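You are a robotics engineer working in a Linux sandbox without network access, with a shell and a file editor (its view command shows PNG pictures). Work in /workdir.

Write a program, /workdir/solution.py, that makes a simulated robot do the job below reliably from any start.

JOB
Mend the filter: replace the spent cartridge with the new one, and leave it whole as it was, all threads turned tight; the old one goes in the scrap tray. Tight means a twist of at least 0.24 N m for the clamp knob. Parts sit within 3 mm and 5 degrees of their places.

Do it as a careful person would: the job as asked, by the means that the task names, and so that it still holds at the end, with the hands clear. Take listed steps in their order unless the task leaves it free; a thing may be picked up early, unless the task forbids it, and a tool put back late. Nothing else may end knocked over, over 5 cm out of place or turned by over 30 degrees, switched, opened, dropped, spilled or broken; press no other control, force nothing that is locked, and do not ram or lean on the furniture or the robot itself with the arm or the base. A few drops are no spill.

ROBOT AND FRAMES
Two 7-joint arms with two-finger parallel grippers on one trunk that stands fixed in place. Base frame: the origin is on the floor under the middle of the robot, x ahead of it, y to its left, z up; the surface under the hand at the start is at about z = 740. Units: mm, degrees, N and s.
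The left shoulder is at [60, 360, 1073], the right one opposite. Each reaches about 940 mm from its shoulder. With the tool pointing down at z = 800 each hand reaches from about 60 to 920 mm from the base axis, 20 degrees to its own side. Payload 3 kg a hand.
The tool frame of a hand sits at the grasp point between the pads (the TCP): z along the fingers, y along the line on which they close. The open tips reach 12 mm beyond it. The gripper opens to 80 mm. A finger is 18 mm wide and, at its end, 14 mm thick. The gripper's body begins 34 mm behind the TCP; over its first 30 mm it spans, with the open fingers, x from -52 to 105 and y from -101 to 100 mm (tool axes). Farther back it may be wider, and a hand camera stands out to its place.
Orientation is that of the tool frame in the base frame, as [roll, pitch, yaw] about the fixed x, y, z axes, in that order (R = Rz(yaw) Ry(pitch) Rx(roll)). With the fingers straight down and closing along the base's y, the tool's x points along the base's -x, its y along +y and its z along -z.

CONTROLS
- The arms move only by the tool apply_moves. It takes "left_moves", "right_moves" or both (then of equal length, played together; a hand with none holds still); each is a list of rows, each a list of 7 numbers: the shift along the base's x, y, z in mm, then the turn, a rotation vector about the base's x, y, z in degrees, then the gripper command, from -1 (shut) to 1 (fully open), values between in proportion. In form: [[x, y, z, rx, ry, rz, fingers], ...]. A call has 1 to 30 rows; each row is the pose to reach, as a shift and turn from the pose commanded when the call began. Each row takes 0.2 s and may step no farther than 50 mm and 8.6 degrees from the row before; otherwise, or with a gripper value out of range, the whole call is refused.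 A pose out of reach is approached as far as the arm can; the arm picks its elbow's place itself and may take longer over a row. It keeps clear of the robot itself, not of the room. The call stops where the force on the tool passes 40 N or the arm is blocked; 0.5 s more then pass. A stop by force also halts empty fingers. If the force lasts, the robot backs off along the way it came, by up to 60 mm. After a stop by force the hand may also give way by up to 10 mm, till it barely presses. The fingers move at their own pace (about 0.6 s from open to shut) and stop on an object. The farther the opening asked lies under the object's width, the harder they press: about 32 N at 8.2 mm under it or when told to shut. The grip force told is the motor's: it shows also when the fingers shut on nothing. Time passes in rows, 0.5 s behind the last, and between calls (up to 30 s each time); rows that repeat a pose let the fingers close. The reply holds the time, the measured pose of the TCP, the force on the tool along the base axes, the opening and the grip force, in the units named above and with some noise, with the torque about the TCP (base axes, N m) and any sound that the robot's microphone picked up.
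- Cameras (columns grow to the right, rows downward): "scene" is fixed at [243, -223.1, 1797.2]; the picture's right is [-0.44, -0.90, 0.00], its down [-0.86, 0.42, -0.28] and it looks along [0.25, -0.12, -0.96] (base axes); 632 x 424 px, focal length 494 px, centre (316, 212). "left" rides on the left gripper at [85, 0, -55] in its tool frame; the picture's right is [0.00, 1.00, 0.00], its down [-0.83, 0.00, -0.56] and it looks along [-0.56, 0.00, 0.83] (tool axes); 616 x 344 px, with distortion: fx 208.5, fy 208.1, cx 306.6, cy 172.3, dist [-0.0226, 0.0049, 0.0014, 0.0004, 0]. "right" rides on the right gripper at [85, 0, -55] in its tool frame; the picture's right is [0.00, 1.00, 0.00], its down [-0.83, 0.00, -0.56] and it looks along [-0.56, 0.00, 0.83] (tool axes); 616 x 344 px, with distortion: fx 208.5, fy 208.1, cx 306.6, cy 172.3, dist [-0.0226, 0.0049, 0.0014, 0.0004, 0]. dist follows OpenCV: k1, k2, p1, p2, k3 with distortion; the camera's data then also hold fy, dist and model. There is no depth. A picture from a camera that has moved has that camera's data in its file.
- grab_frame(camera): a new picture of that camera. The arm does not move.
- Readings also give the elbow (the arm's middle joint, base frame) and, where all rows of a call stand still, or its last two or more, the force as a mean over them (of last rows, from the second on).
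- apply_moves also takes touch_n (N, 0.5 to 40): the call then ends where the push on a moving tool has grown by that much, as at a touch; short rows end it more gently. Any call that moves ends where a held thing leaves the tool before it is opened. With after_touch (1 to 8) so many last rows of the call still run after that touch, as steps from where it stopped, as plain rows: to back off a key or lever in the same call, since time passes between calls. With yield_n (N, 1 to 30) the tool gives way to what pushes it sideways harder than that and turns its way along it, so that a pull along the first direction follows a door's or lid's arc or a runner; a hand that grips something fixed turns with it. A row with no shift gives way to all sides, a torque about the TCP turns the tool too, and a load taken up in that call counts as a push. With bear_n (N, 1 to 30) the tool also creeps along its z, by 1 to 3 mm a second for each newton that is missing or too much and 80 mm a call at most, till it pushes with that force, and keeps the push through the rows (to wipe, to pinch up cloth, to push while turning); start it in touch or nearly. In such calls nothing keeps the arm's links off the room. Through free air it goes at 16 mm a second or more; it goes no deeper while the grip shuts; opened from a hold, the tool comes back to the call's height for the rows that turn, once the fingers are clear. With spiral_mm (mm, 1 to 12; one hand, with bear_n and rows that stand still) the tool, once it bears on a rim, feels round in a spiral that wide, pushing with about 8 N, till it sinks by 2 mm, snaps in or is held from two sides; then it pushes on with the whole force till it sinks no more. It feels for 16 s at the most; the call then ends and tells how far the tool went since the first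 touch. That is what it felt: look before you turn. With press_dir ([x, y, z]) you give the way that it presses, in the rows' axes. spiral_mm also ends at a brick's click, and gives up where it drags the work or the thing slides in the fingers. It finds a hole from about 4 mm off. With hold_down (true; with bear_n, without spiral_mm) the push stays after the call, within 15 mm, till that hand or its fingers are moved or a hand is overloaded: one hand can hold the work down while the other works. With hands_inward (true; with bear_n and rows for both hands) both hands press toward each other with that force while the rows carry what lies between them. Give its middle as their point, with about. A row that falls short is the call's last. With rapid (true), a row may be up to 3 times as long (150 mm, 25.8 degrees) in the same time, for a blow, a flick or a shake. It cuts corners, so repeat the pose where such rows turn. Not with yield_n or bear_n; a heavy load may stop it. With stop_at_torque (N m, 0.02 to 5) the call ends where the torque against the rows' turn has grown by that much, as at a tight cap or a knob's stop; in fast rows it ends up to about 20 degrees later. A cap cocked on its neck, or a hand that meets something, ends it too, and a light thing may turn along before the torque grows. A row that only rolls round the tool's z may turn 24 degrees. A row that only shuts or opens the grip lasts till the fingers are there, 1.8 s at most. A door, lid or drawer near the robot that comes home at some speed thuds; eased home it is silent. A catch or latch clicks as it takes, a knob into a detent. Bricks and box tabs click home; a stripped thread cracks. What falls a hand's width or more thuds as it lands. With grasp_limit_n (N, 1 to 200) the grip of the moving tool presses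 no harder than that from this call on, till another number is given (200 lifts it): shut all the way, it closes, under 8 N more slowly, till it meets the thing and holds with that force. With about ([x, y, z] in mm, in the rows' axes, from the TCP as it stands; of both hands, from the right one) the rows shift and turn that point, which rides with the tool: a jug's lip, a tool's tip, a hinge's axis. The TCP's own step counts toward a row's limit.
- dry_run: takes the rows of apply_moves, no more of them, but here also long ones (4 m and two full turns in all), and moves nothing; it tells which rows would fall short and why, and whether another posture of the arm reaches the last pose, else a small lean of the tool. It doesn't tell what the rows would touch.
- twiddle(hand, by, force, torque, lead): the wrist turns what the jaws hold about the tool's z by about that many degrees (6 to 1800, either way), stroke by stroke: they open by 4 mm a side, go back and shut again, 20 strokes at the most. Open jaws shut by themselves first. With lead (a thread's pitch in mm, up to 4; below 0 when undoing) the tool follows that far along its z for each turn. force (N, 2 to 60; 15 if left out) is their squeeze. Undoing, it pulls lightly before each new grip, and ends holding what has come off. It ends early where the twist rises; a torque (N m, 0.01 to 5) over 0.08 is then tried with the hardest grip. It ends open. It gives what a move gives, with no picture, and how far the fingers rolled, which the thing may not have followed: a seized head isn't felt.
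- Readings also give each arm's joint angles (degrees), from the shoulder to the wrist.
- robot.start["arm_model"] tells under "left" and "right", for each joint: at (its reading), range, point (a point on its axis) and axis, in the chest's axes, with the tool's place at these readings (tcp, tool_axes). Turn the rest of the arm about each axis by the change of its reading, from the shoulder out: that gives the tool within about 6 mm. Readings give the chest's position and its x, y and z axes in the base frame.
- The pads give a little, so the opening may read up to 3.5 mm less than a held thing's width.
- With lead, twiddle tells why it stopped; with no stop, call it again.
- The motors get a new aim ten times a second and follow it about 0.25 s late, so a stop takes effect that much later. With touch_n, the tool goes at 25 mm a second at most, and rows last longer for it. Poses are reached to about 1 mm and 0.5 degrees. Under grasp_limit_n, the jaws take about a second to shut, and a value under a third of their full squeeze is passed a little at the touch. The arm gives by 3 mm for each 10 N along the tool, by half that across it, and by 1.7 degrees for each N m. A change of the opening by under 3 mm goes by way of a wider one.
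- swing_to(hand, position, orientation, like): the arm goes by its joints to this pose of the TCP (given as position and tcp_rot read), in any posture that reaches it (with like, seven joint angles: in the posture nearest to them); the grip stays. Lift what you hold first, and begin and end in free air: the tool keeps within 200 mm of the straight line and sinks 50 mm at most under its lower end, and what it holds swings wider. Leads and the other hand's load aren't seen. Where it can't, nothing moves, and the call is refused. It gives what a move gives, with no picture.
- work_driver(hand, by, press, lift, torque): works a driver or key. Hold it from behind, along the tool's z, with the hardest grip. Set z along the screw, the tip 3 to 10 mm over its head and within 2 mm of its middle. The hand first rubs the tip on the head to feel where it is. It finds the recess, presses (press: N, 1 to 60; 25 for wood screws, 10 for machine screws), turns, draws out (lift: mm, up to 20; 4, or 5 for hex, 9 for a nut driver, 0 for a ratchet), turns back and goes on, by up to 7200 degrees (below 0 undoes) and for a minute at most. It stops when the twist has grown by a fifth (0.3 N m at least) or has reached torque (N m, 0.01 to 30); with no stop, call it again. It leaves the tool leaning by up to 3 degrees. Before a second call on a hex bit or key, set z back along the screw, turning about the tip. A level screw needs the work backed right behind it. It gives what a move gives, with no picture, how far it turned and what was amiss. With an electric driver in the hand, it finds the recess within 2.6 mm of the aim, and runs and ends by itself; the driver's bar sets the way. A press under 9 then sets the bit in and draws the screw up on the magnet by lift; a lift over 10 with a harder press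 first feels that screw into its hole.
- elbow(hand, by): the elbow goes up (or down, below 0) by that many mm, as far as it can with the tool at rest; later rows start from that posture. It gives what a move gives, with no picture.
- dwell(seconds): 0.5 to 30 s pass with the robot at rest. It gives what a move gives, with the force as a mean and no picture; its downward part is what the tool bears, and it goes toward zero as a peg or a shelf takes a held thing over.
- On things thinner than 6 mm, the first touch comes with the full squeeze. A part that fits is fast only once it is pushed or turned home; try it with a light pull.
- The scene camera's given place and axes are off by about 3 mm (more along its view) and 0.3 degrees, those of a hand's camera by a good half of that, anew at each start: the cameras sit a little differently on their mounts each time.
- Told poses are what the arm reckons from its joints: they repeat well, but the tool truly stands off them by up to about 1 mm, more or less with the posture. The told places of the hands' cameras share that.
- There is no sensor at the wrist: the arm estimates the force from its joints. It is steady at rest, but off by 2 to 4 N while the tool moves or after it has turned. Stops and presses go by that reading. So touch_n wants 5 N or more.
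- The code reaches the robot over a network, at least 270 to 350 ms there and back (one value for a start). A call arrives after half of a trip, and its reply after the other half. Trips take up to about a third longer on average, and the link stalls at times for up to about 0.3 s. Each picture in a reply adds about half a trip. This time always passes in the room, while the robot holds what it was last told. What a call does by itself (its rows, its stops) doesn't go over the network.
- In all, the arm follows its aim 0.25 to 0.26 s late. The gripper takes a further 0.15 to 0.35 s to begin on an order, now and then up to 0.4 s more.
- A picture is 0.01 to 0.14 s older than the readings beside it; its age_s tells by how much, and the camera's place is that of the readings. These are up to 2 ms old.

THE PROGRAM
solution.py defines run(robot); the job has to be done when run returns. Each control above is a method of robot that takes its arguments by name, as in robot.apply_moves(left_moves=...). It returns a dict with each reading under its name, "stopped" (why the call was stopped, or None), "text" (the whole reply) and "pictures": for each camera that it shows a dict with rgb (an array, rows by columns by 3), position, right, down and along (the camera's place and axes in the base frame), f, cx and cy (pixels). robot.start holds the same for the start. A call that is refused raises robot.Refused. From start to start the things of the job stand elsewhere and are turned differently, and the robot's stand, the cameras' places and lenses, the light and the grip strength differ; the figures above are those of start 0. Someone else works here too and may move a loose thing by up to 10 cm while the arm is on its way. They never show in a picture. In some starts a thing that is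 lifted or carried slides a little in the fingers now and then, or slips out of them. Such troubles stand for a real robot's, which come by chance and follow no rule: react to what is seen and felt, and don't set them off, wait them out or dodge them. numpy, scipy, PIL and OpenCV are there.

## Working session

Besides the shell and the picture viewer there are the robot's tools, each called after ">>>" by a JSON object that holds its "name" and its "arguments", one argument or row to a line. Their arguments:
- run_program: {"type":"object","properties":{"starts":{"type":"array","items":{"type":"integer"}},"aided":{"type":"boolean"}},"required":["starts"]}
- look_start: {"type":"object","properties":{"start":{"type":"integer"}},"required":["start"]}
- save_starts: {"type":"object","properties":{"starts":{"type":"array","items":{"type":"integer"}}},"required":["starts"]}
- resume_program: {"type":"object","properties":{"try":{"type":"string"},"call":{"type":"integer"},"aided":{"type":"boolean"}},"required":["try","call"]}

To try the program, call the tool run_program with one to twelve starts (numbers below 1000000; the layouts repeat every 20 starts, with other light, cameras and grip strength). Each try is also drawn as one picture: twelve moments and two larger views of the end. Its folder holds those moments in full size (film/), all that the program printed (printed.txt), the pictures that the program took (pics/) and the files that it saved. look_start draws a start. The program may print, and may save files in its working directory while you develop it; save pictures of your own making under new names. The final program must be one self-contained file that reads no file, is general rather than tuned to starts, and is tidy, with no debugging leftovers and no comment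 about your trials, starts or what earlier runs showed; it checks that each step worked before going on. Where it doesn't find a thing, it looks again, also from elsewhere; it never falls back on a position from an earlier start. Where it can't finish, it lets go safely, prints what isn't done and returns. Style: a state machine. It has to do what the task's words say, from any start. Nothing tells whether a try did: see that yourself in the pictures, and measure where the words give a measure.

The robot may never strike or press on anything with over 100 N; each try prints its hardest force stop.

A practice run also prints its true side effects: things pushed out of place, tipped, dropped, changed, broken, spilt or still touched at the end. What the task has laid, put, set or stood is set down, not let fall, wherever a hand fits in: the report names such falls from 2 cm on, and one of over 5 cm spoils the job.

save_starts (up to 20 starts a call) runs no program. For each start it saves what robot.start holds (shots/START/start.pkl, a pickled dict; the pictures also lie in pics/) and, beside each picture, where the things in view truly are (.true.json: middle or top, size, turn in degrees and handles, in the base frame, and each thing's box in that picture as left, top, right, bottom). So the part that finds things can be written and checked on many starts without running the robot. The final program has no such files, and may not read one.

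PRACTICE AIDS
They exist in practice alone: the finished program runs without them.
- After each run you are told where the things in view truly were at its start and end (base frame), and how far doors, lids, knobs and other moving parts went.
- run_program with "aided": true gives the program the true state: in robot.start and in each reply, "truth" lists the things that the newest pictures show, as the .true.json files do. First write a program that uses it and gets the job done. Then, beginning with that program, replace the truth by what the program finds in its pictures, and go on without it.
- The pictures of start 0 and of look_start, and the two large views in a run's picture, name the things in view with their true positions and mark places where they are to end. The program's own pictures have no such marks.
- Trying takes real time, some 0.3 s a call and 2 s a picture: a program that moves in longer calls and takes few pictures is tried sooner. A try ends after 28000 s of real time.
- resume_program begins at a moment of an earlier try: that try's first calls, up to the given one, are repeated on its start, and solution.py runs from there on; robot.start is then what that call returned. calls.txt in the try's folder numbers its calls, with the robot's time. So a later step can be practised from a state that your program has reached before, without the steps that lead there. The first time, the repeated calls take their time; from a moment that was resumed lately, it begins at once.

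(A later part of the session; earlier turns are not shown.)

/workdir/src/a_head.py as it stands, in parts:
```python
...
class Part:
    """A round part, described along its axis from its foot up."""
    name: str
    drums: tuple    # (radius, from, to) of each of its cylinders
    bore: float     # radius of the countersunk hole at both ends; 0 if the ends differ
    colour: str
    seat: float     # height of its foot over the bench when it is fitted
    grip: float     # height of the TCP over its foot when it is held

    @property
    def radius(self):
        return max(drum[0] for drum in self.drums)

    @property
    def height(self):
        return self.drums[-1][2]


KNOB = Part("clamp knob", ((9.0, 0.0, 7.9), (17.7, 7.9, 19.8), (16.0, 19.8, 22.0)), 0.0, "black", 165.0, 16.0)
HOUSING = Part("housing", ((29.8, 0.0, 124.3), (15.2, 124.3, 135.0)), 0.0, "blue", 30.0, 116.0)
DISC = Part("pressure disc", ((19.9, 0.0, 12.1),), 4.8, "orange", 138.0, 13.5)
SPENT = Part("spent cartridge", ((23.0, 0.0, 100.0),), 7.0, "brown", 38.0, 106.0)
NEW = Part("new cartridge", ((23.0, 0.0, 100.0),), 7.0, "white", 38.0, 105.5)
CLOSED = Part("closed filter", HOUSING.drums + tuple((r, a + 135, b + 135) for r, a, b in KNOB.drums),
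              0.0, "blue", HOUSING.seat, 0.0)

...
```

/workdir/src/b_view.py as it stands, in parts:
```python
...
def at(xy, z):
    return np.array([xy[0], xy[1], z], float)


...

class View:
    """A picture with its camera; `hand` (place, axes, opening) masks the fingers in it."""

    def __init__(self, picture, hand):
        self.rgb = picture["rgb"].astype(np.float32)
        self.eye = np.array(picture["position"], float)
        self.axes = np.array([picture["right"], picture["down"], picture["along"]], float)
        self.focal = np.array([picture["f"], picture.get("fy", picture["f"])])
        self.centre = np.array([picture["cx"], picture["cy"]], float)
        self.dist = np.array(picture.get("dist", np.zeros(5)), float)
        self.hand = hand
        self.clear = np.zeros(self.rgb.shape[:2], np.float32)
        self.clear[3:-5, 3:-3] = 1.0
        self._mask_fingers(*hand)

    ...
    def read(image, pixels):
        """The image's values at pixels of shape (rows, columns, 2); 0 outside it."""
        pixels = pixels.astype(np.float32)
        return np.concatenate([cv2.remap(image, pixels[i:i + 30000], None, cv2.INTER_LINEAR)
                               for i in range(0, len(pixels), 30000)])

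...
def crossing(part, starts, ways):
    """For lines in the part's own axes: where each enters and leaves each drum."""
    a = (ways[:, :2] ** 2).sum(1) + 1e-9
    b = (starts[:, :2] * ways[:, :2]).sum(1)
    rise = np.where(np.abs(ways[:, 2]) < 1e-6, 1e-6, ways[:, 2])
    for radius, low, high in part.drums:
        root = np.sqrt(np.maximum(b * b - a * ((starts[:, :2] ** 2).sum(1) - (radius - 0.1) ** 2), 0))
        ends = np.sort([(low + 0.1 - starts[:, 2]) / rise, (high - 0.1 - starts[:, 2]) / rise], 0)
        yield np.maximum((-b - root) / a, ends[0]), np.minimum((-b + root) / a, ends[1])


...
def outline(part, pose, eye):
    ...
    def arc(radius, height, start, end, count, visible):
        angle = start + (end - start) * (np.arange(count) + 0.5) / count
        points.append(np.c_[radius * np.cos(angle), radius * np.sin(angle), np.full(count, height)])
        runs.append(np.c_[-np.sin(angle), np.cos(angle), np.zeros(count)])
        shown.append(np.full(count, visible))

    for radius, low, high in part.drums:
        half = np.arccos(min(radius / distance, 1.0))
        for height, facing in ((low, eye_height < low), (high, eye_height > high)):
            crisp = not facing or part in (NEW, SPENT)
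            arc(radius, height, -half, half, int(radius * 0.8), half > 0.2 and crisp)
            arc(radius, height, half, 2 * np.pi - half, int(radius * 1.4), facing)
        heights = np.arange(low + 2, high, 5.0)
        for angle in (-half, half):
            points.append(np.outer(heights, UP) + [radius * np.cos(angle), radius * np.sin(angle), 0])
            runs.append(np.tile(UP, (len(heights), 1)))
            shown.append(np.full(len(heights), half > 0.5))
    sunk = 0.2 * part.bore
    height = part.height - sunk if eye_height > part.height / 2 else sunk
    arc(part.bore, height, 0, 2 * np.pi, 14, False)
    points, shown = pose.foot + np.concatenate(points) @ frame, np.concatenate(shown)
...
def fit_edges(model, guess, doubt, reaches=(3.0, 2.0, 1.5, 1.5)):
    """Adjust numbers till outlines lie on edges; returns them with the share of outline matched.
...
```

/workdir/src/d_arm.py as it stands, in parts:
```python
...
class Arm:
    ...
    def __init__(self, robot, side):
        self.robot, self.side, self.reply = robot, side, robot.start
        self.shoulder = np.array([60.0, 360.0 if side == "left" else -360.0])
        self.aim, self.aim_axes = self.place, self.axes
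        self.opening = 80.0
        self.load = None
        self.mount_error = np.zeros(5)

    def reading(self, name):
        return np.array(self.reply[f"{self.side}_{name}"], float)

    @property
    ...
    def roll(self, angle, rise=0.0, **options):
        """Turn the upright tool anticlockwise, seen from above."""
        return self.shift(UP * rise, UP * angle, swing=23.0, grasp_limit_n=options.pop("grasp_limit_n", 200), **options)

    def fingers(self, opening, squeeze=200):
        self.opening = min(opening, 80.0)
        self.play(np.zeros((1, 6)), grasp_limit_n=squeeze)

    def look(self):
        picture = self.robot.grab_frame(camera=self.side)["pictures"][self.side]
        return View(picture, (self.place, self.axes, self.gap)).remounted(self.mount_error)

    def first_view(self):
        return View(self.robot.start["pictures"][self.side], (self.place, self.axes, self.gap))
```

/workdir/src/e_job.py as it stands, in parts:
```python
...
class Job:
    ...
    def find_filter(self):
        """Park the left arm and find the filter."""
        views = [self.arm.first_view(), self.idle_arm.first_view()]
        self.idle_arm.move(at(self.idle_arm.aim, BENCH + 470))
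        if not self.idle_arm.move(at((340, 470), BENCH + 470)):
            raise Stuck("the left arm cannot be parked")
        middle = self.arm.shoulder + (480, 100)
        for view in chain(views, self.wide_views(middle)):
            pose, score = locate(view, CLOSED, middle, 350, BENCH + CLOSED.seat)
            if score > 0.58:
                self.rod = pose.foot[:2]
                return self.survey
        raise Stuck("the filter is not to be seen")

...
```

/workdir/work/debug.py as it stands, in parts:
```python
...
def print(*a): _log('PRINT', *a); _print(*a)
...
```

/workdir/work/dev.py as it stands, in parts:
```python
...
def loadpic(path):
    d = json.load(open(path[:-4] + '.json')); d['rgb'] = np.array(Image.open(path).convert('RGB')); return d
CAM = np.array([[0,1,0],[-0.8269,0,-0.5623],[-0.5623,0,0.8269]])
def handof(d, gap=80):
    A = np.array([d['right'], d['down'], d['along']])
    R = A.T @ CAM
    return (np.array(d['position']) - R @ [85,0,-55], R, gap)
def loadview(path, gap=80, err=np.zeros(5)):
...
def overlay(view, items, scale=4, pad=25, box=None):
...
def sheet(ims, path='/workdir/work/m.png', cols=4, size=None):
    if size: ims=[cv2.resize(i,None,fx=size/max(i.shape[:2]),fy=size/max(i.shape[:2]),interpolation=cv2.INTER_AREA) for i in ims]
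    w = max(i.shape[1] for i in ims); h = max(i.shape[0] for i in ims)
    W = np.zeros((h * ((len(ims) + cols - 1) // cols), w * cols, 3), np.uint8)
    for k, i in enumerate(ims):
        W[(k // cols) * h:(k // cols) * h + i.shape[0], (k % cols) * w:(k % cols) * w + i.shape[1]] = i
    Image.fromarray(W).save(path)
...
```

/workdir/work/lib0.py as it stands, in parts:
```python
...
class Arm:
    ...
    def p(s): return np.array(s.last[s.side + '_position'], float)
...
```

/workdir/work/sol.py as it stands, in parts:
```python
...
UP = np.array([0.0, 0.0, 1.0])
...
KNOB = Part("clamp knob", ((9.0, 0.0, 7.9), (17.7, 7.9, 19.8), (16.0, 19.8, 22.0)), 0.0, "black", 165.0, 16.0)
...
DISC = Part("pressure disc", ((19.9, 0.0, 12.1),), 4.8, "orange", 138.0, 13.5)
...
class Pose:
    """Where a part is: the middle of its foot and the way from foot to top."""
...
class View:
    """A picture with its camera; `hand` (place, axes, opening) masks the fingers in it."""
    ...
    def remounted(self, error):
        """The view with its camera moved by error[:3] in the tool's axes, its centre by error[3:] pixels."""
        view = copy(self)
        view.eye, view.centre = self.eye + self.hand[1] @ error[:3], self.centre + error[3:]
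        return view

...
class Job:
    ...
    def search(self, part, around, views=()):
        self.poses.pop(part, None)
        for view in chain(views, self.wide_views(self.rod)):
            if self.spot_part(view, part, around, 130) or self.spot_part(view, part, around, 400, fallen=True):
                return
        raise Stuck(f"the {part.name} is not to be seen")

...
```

View /workdir/work/m.png

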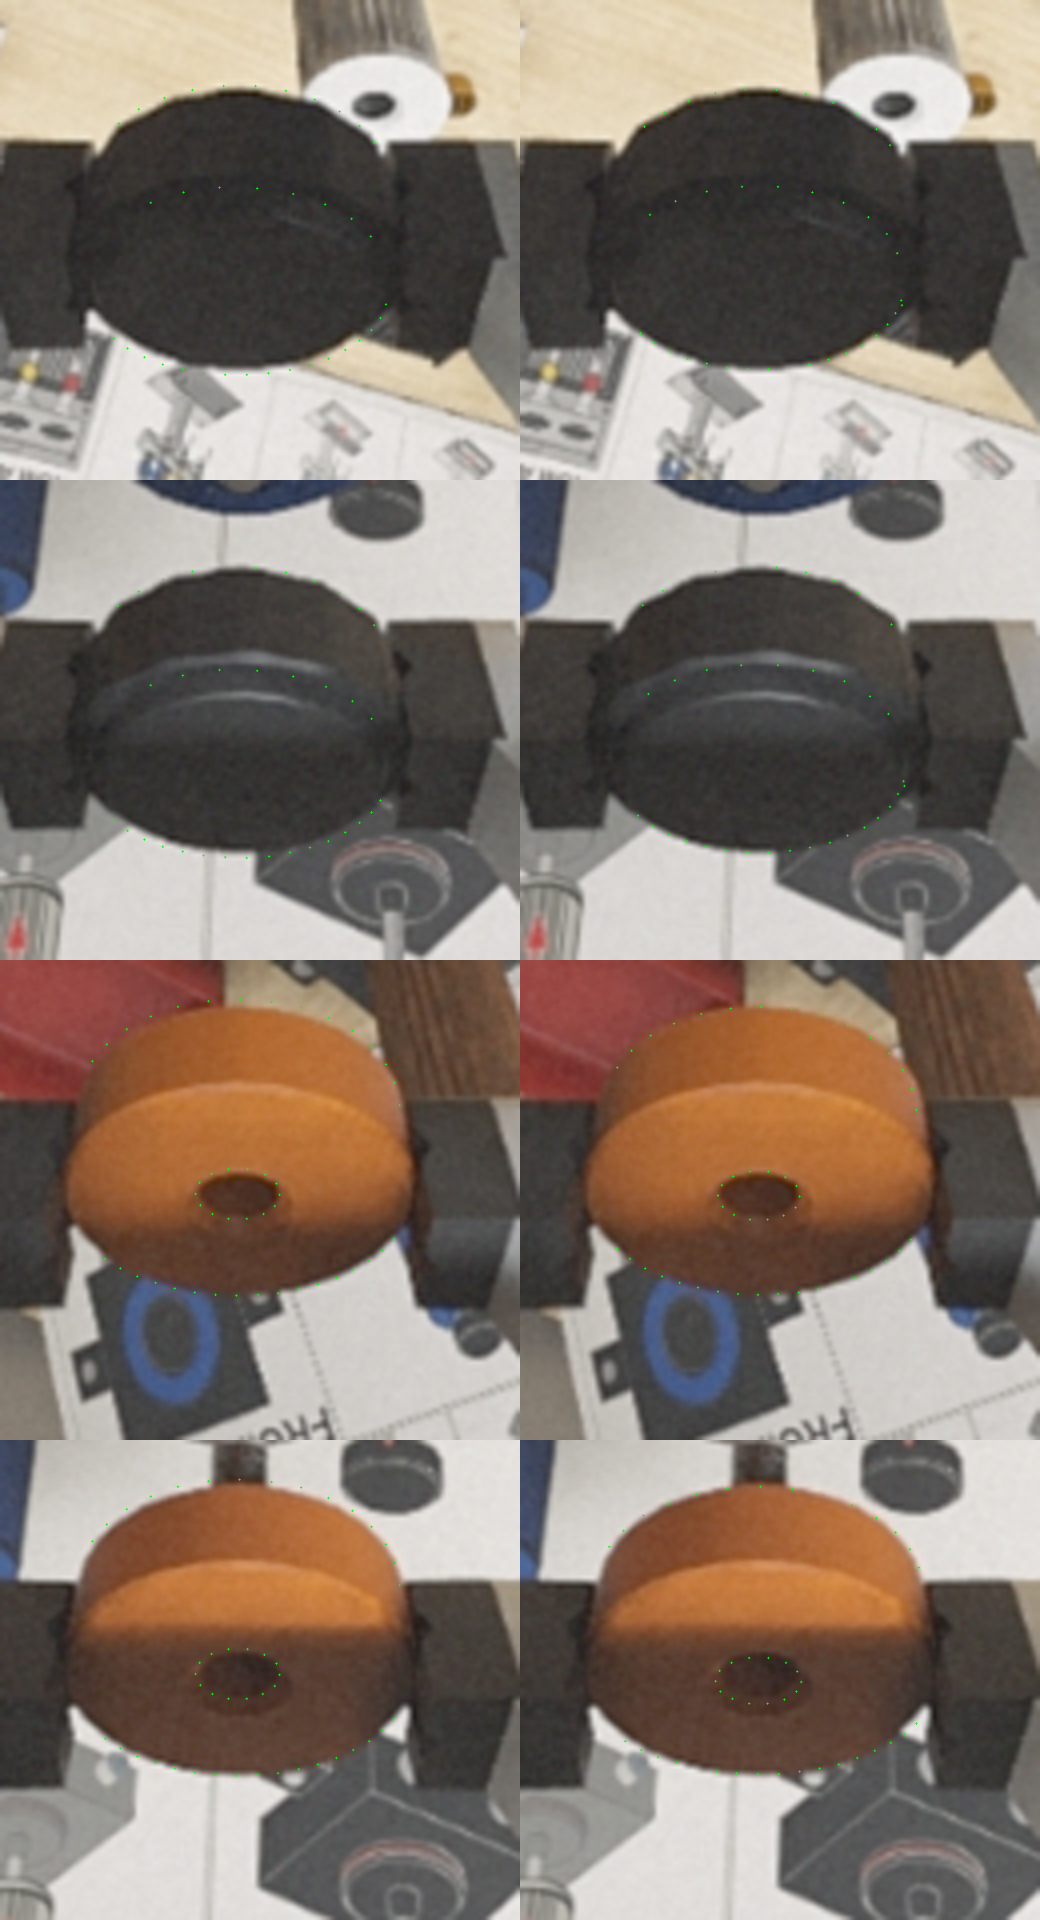

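```bash
cd /workdir && cat >> work/dev.py <<'E'
import re, ast
def runviews(run):
    """Views of a try, by picture number in its log, with the hand's real pose and the calibration."""
    run = glob.glob(f'/workdir/runs/{run}*')[0]
    files = sorted(f for f in glob.glob(run + '/pics/*_right.png') if not f.endswith('000_right.png'))
    out, hand, err = {}, None, np.zeros(5)
    for line in open(run + '/log.txt'):
        m = re.search(r' mv \S+ r (\[.*?\]) (\[.*?\]) F .*? gap (\S+)', line)
        if m: hand = (np.array(ast.literal_eval(m[1])), Rotation.from_euler('xyz', ast.literal_eval(m[2]), degrees=True).as_matrix(), float(m[3]))
        m = re.search(r'CAL \[.*?\] \[(.*?)\]', line)
        if m: err = np.array(m[1].split(), float)
        m = re.search(r'pic #(\d+)', line)
        if m: out[int(m[1])] = (files[int(m[1]) - 1], hand, err)
    class L(dict):
        def __call__(s, k):
            f, h, e = s[k]; return View(loadpic(f), h).remounted(e)
    return L(out)
E
cat > work/h2.py <<'E'
from dev import *
V=runviews('009')
ims=[]
for k,part,g in ((7,KNOB,16.5),(32,KNOB,16.2),(11,DISC,13.5),(22,DISC,13.5)):
    v=V(k); p,R,_=v.hand
    print(V[k][0], R.T@(v.eye-p))
    ims.append(overlay(v,[(part,Pose(p+R@(UP*g),-R@UP))],scale=8,box=(250,200,370,305)))
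sheet(ims,cols=2)
E
cd work && python3 h2.py
```

```text
/workdir/runs/009_start4/pics/099_right.png [ 84.34   1.86 -55.63]
/workdir/runs/009_start4/pics/236_right.png [ 84.22   1.6  -55.77]
/workdir/runs/009_start4/pics/131_right.png [ 84.74   2.31 -56.37]
/workdir/runs/009_start4/pics/188_right.png [ 85.01   1.71 -55.42]
```

View /workdir/work/m.png

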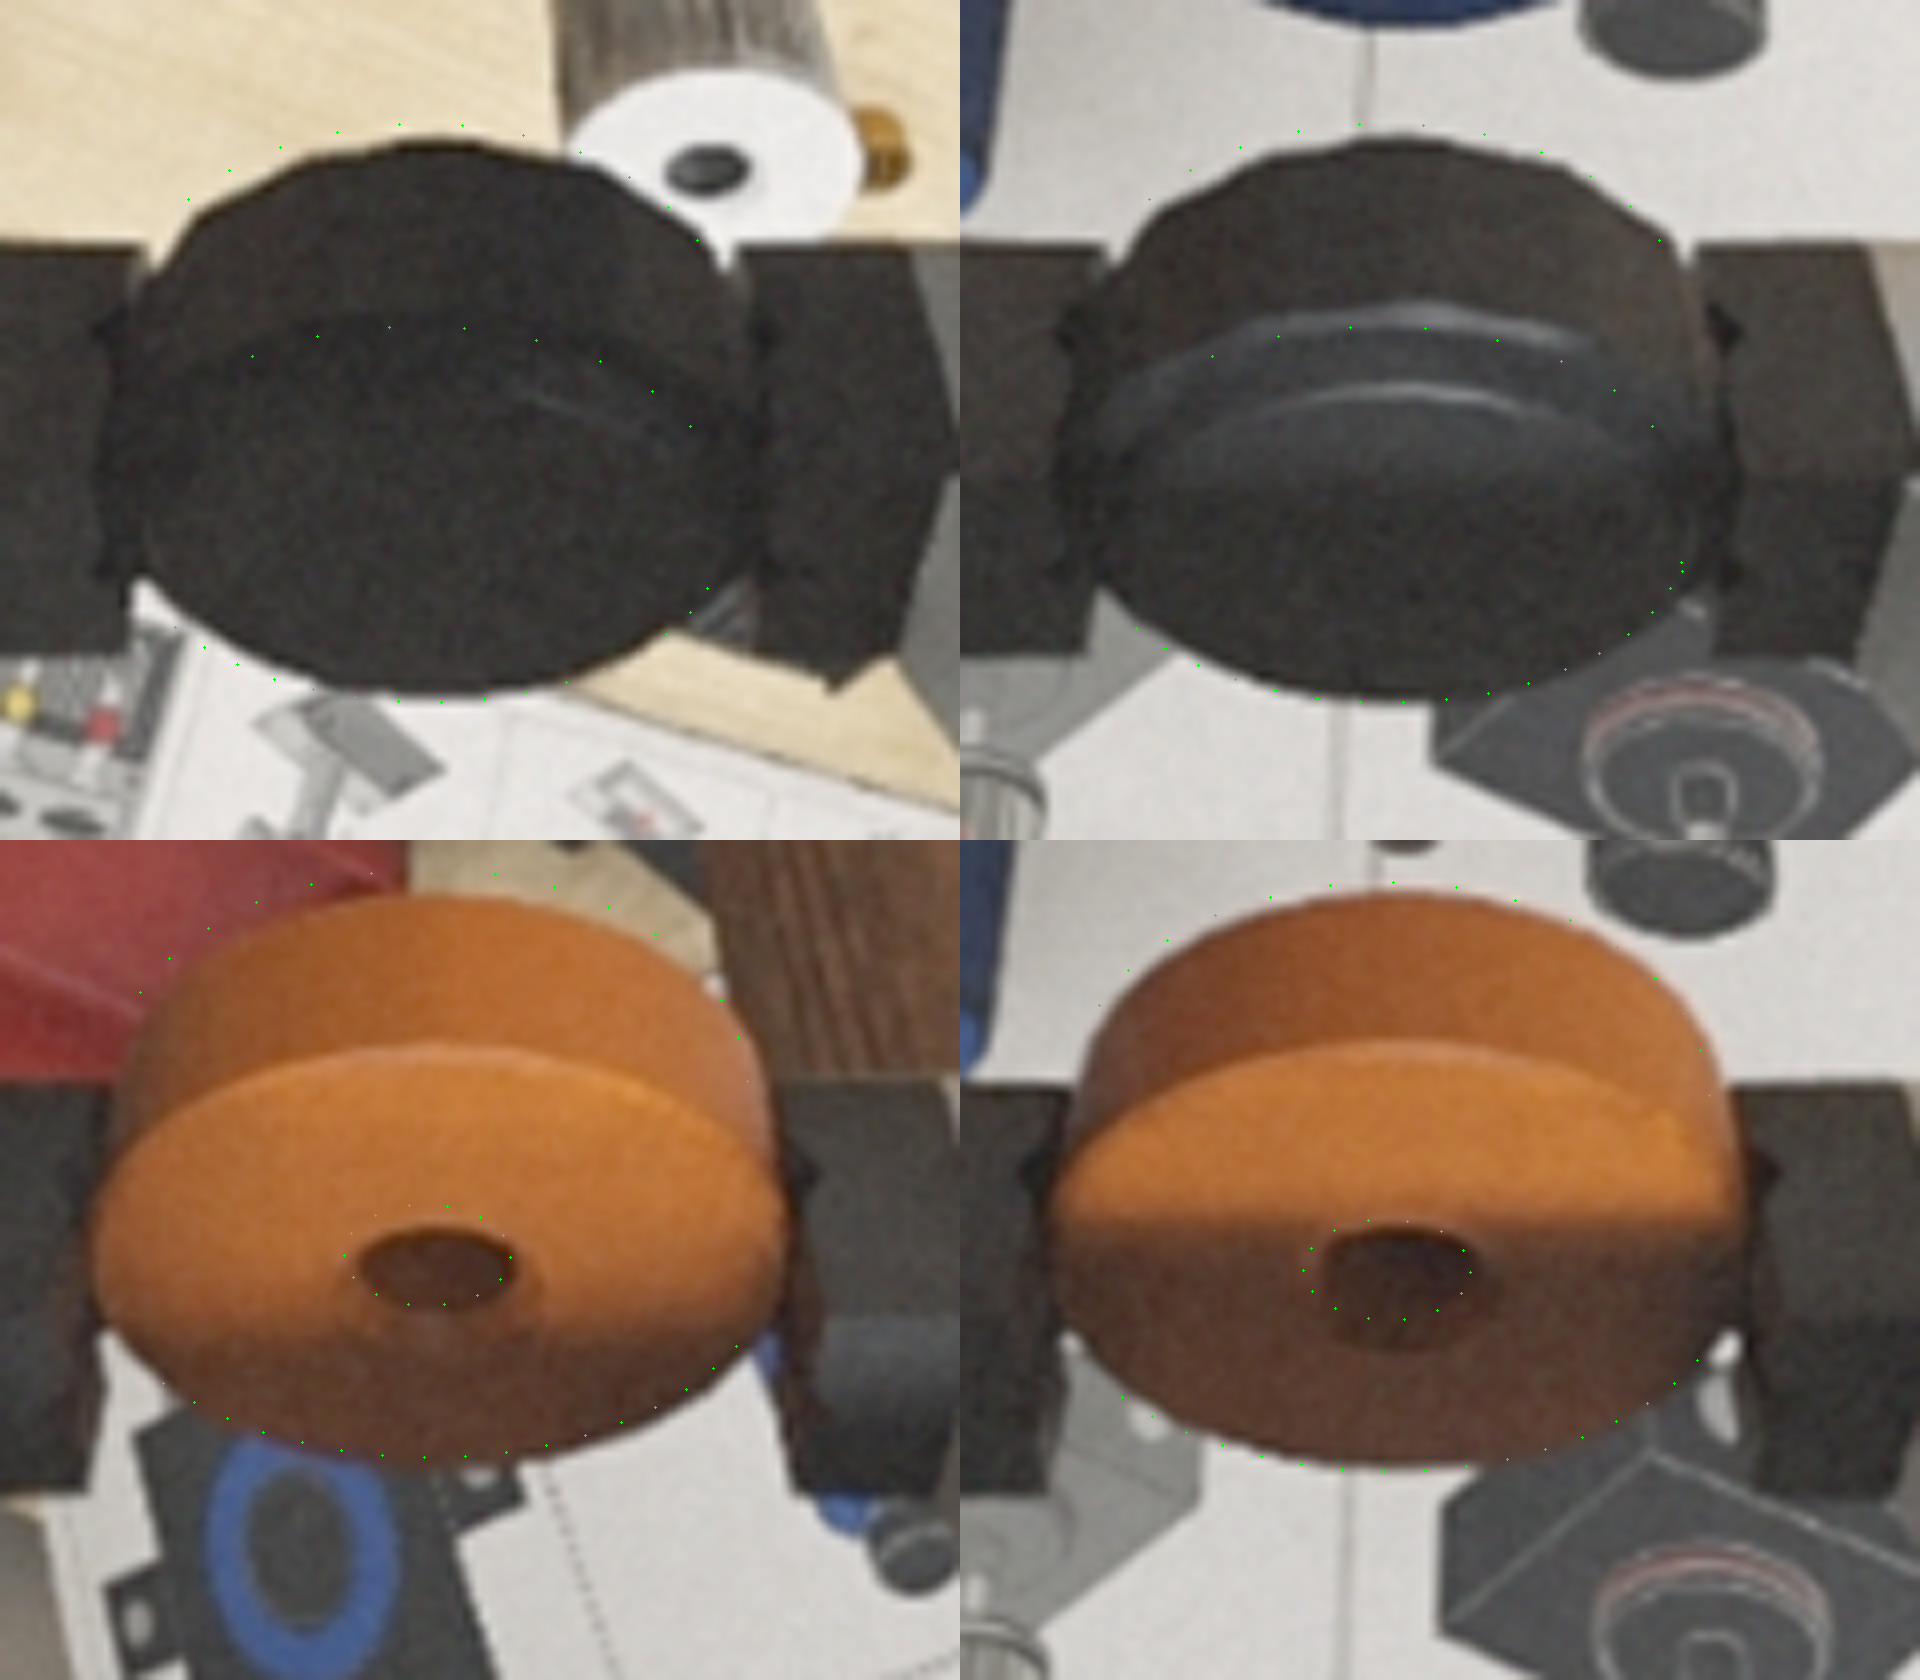

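```bash
cd /workdir && cat runs/009_start4/pics/099_right.json; echo; sed -n 1,12p runs/009_start4/calls.txt | cut -c1-200; python3 - <<'E'
import pickle,numpy as np
from scipy.spatial.transform import Rotation
np.set_printoptions(precision=3,suppress=True)
for s in range(0,20,3):
    d=pickle.load(open(f'/workdir/shots/{s}/start.pkl','rb'))
    R=Rotation.from_euler('xyz',d['right_tcp_rot'],degrees=True).as_matrix(); p=d['pictures']['right']
    print(s,R.T@(np.array(p['position'])-d['right_position']), np.array(p['along'])@R, p['f'], p['cx'],p['cy'], d['right_position'])
print(d.keys(), p.keys())
E
```

```text
{"position": [293.7, -113.1, 1016.6], "right": [-0.5014, 0.8652, -0.0032], "down": [0.7158, 0.4169, 0.5602], "along": [0.4861, 0.2786, -0.8283], "f": 208.5, "cx": 306.6, "cy": 172.3, "fy": 208.1, "dist": [-0.0226, 0.0049, 0.0014, 0.0004, 0], "model": "radial", "age_s": 0.033}
1 1.0 s apply_moves
2 5.6 s apply_moves
3 9.9 s apply_moves
4 10.3 s grab_frame
5 14.2 s apply_moves
6 14.6 s grab_frame
7 23.3 s apply_moves
8 24.4 s apply_moves
9 24.7 s grab_frame
10 26.5 s apply_moves
11 28.8 s apply_moves
12 29.2 s grab_frame
0 [ 84.6     0.148 -55.4  ] [-0.562 -0.001  0.827] 208.5 306.6 172.3 [320.4, -410.9, 1138.8]
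3 [ 84.9   0.4 -55.5] [-0.562  0.002  0.827] 208.5 306.6 172.3 [444.0, -417.1, 1189.4]
6 [ 85.497  -0.151 -55.251] [-0.563 -0.001  0.826] 208.5 306.6 172.3 [466.7, -413.0, 1166.3]
9 [ 85.196  -0.3   -55.051] [-0.562 -0.002  0.827] 208.5 306.6 172.3 [318.4, -448.8, 1120.9]
12 [ 84.9  -0.  -55.3] [-0.562  0.     0.827] 208.5 306.6 172.3 [482.0, -400.3, 1140.9]
15 [ 85.     -0.092 -55.   ] [-0.564  0.001  0.826] 208.5 306.6 172.3 [283.2, -437.3, 1128.6]
18 [ 84.8  -0.4 -55.3] [-0.564 -0.001  0.826] 208.5 306.6 172.3 [385.8, -507.7, 1196.0]
dict_keys(['stopped', 'text', 'time', 'left_position', 'left_tcp_rot', 'left_force', 'left_wrist_torque', 'left_finger_gap', 'left_gripper_force', 'left_joint angles', 'left_elbow', 'right_position', 'right_tcp_rot', 'right_force', 'right_wrist_torque', 'right_finger_gap', 'right_gripper_force', 'right_joint angles', 'right_elbow', 'chest position', 'chest axes', 'pictures', 'arm_model']) dict_keys(['position', 'right', 'down', 'along', 'f', 'cx', 'cy', 'fy', 'dist', 'model', 'age_s', 'rgb'])
```

```bash
cd /workdir/work && python3 - <<'E'
from dev import *
d=pickle.load(open(f'/workdir/shots/4/start.pkl','rb'))
for side in ('right','left'):
    R=Rotation.from_euler('xyz',d[side+'_tcp_rot'],degrees=True).as_matrix(); p=d['pictures'][side]
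    print(R.T@(np.array(p['position'])-d[side+'_position']))
V=runviews('009')
A=[]
for k in V:
    f,h,e=V[k]; d=loadpic(f)
    M=np.array([d['right'],d['down'],d['along']])@h[1]
    A.append(np.r_[h[1].T@(np.array(d['position'])-h[0]), Rotation.from_matrix(M@CAM.T).as_rotvec(degrees=True)])
A=np.array(A); print(A[:12]); print(A.mean(0),A.std(0))
E
grep -n "grab_frame\|def look" -A3 lib0.py | head -30
```

```text
[ 85.3    0.25 -55.4 ]
[ 85.2  -0.7 -55.5]
[[ 85.1    0.2  -55.3    0.04  -0.08   0.06]
 [ 85.     0.65 -55.4    0.04   0.1    0.08]
 [ 85.04   0.79 -55.5    0.04   0.28  -0.19]
 [ 84.58   0.38 -55.55  -0.07   0.2   -0.43]
 [ 84.78  -0.55 -55.25  -0.04  -0.29   0.48]
 [ 85.65  -0.81 -55.45   0.05  -0.26   0.38]
 [ 84.92   0.7  -55.31   0.06   0.07   0.04]
 [ 84.84   0.62 -55.6    0.03   0.09   0.07]
 [ 85.22   0.13 -54.95   0.11   0.01   0.  ]
 [ 85.33   0.49 -56.2    0.05  -0.03  -0.  ]
 [ 85.32   1.15 -56.05   0.     0.25  -0.38]
 [ 85.7    0.27 -55.5    0.09  -0.01   0.03]]
[ 85.16   0.31 -55.38   0.06  -0.     0.02] [0.28 0.36 0.25 0.04 0.1  0.15]
```

```bash
cd /workdir && python3 - <<'E'
import re
def sub(f,a,b):
    s=open(f).read(); assert s.count(a)==1,(f,a,s.count(a)); open(f,'w').write(s.replace(a,b))
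f='src/d_arm.py'
sub(f,'''        self.mount_error = np.zeros(5)

''','''        self.mount_error = np.zeros(5)
        camera = robot.start["pictures"][side]
        self.mount = self.axes.T @ (camera["position"] - self.place), camera_axes(camera) @ self.axes

''')
sub(f,'''    def look(self):
        picture = self.robot.grab_frame(camera=self.side)["pictures"][self.side]
        return View(picture, (self.place, self.axes, self.gap)).remounted(self.mount_error)

    def first_view(self):
        return View(self.robot.start["pictures"][self.side], (self.place, self.axes, self.gap))
''','''    def look(self):
        return self.view(self.robot.grab_frame(camera=self.side))

    def view(self, reply):
        picture = reply["pictures"][self.side]
        axes = camera_axes(picture).T @ self.mount[1]
        return View(picture, (picture["position"] - axes @ self.mount[0], axes, self.gap)).remounted(self.mount_error)
''')
sub(f,'''swing=23.0, grasp_limit_n=options.pop("grasp_limit_n", 200), **options)''','''swing=23.0, grasp_limit_n=self.squeeze, **options)''')
sub(f,'''        self.opening = min(opening, 80.0)
''','''        self.opening, self.squeeze = min(opening, 80.0), squeeze
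''')
sub(f,'''        self.opening = 80.0
''','''        self.opening, self.squeeze = 80.0, 200
''')
f='src/b_view.py'
sub(f,'''class View:''','''def camera_axes(picture):
    return np.array([picture["right"], picture["down"], picture["along"]], float)


class View:''')
sub(f,'''np.array([picture["right"], picture["down"], picture["along"]], float)
        self.focal''','''camera_axes(picture)
        self.focal''')
sub(f,'''        for height, facing in ((low, eye_height < low), (high, eye_height > high)):
            crisp = not facing or part in (NEW, SPENT)
            arc(radius, height, -half, half, int(radius * 0.8), half > 0.2 and crisp)
            arc(radius, height, half, 2 * np.pi - half, int(radius * 1.4), facing)
''','''        for height, facing in ((low + part.bevel, eye_height < low), (high - part.bevel, eye_height > high)):
            crisp = not (facing and part.bevel)
            arc(radius - part.bevel, height, -half, half, int(radius * 0.8), half > 0.2 and crisp)
            arc(radius - part.bevel, height, half, 2 * np.pi - half, int(radius * 1.4), facing)
''')
f='src/a_head.py'
sub(f,'''    colour: str
''','''    bevel: float    # how much its rounded rims take off its outline
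    colour: str
''')
sub(f,'0.0, "black"','0.0, 0.3, "black"'); sub(f,'0.0, "blue", 30.0','0.0, 0.01, "blue", 30.0'); sub(f,'4.8, "orange"','4.8, 0.3, "orange"')
sub(f,'7.0, "brown"','7.0, 0.0, "brown"'); sub(f,'7.0, "white"','7.0, 0.0, "white"'); sub(f,'0.0, "blue", HOUSING','0.0, 0.01, "blue", HOUSING')
sub('src/e_job.py','[self.arm.first_view(), self.idle_arm.first_view()]','[arm.view(arm.reply) for arm in (self.arm, self.idle_arm)]')
sub('work/dev.py',"f, h, e = s[k]; return View(loadpic(f), h).remounted(e)","f, h, e = s[k]; d = loadpic(f); return View(d, handof(d, h[2])).remounted(e)")
sub('work/dev.py',"[85,0,-55]","[85.1,0,-55.3]")
E
cd work && cat > h3.py <<'E'
from dev import *
from dataclasses import replace
V=runviews('009')
# shape fit: held views (pose free in y, small x/z) + standing views
def fit(mk, held, stand, guess, doubt):
    n0=len(guess)
    def model(n):
        part=mk(n[:n0]); out=[]; i=n0
        for k,g in held:
            v=vs[k]; p,R,_=v.hand; out.append((v,part,Pose(p+R@(UP*g+n[i:i+3]),-R@UP),())); i+=3
        for k,xy in stand:
            out.append((vs[k],part,Pose(at(xy,740)+n[i:i+3],UP),())); i+=3
        return out
    vs={k:V(k) for k,_ in held+stand}
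    n,s=fit_edges(model,list(guess)+[0]*3*len(vs),list(doubt)+[.3,.3,.3]*len(held)+[1,1,.3]*len(stand),(3,2,2,1.5,1.5,1.5))
    print(n[:n0],'|',n[n0:],s)
    return [overlay(v,[(q,p)],scale=6,pad=10) for v,q,p,_ in model(n)]
ims=fit(lambda n: replace(DISC,drums=((19.9+n[0]*0.09,0,12),),bevel=n[1],bore=n[2]),[(11,13.3),(22,13.5)],[(12,(366.5,-154.2)),(21,(366.5,-154.2))],[0,0.3,4.6],[0.01,.5,.5])
ims+=fit(lambda n: replace(KNOB,drums=((9,0,n[0]),(17.55,n[0],n[1]),(15.3,n[1],n[2])),bevel=n[3]),[(7,16.5),(32,16.2)],[(8,(366.3,-71.7)),(31,(366.3,-71.7))],[8,19.8,22,.3],[.5,.5,.5,.5])
sheet(ims,cols=4,size=450)
E
python3 h3.py
```

```text
[-0.    0.3   4.51] | [-0.02  0.12 -0.03 -0.09  0.08 -0.12 -0.29  0.15 -0.02 -0.26  0.04 -0.02] 0.7762755763023047
[ 8.  19.8 22.   0.3] | [0. 0. 0. 0. 0. 0. 0. 0. 0. 0. 0. 0.] 0.0
```

View /workdir/work/m.png

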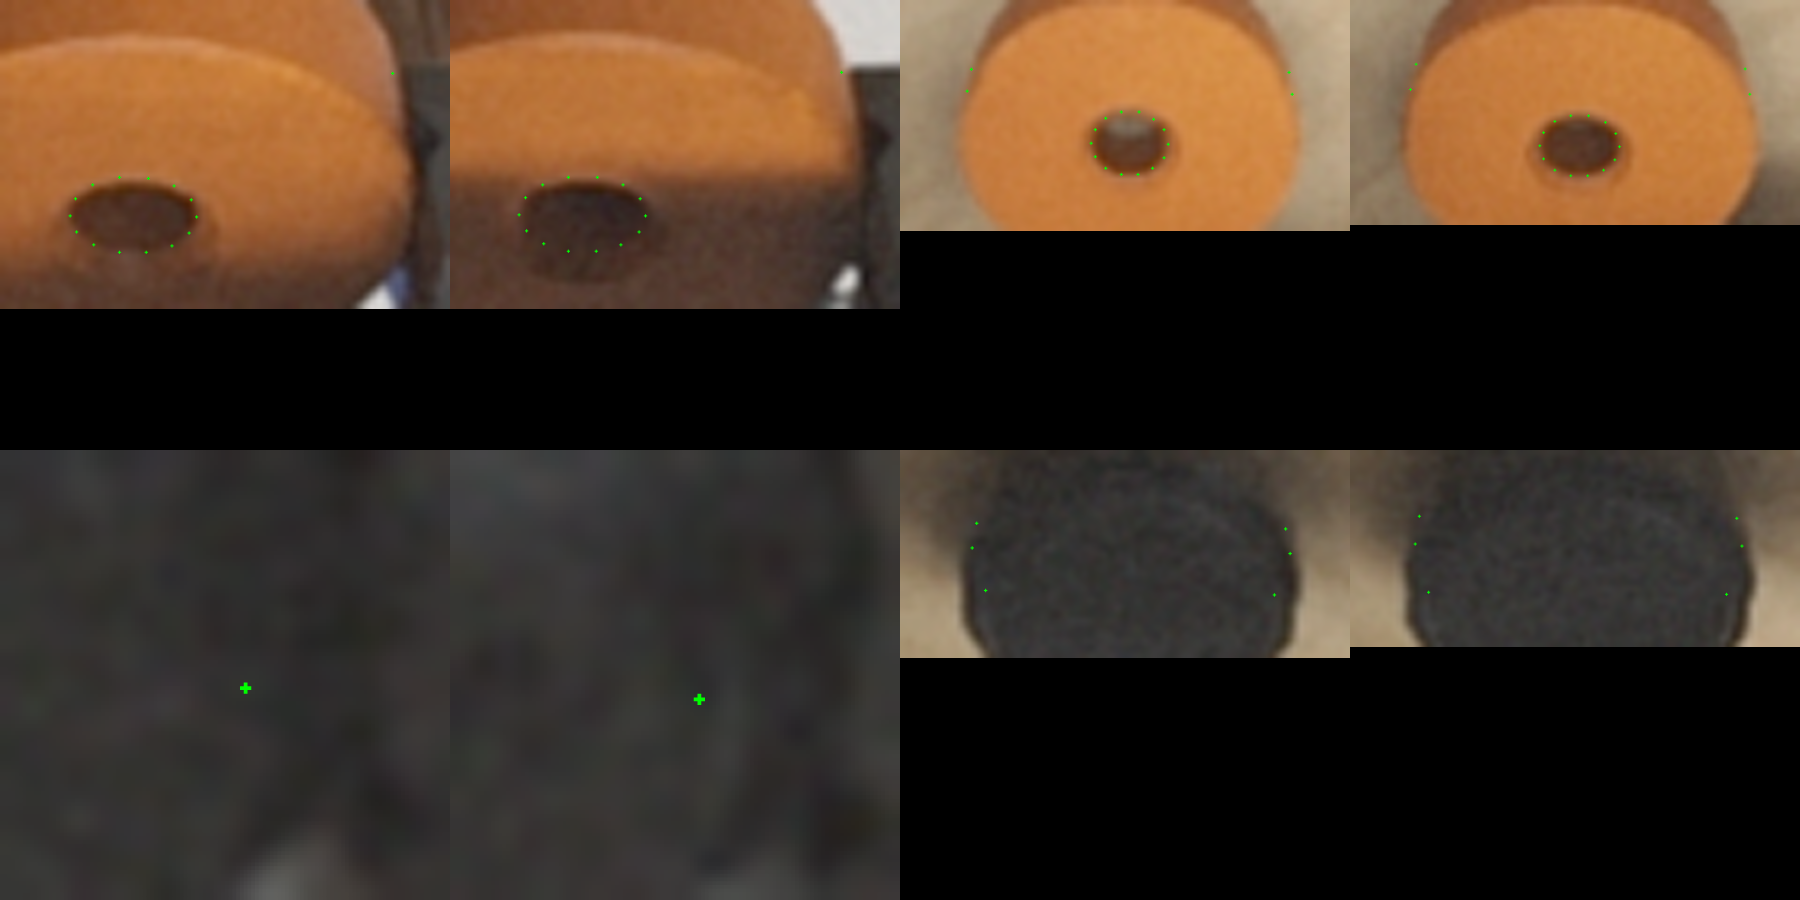

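```bash
cd /workdir && cat > work/ed.py <<'E'
def sub(f,a,b):
    f='/workdir/'+({'a':'src/a_head.py','b':'src/b_view.py','c':'src/c_find.py','d':'src/d_arm.py','e':'src/e_job.py'}.get(f,f))
    s=open(f).read(); assert s.count(a)==1,(f,a,s.count(a)); open(f,'w').write(s.replace(a,b))
def block(f,start,end,new):
    """Replace from `start` up to (not including) `end`."""
    f='/workdir/'+({'a':'src/a_head.py','b':'src/b_view.py','c':'src/c_find.py','d':'src/d_arm.py','e':'src/e_job.py'}.get(f,f))
    s=open(f).read(); assert s.count(start)==1,(start,s.count(start)); i=s.index(start); j=s.index(end,i+len(start)) if end else len(s)
    open(f,'w').write(s[:i]+new+s[j:])
E
cd work && python3 - <<'E'
from ed import *
sub('b','''    for radius, low, high in part.drums:
        root = np.sqrt(np.maximum(b * b - a * ((starts[:, :2] ** 2).sum(1) - (radius - 0.1) ** 2), 0))
        ends = np.sort([(low + 0.1 - starts[:, 2]) / rise, (high - 0.1 - starts[:, 2]) / rise], 0)
''','''    skin = part.bevel + 0.1
    for radius, low, high in part.drums:
        root = np.sqrt(np.maximum(b * b - a * ((starts[:, :2] ** 2).sum(1) - (radius - skin) ** 2), 0))
        ends = np.sort([(low + skin - starts[:, 2]) / rise, (high - skin - starts[:, 2]) / rise], 0)
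''')
E
python3 h3.py
```

```text
[-0.    0.08  4.54] | [-0.1   0.07 -0.09 -0.3   0.13 -0.29 -0.   -0.07  0.03  0.08 -0.14  0.05] 0.811758380182222
[ 8.32 19.81 21.86 -0.11] | [-0.08  0.08  0.01  0.01  0.14  0.02  0.05  0.06  0.05  0.2   0.09  0.06] 0.6851662397793176
```

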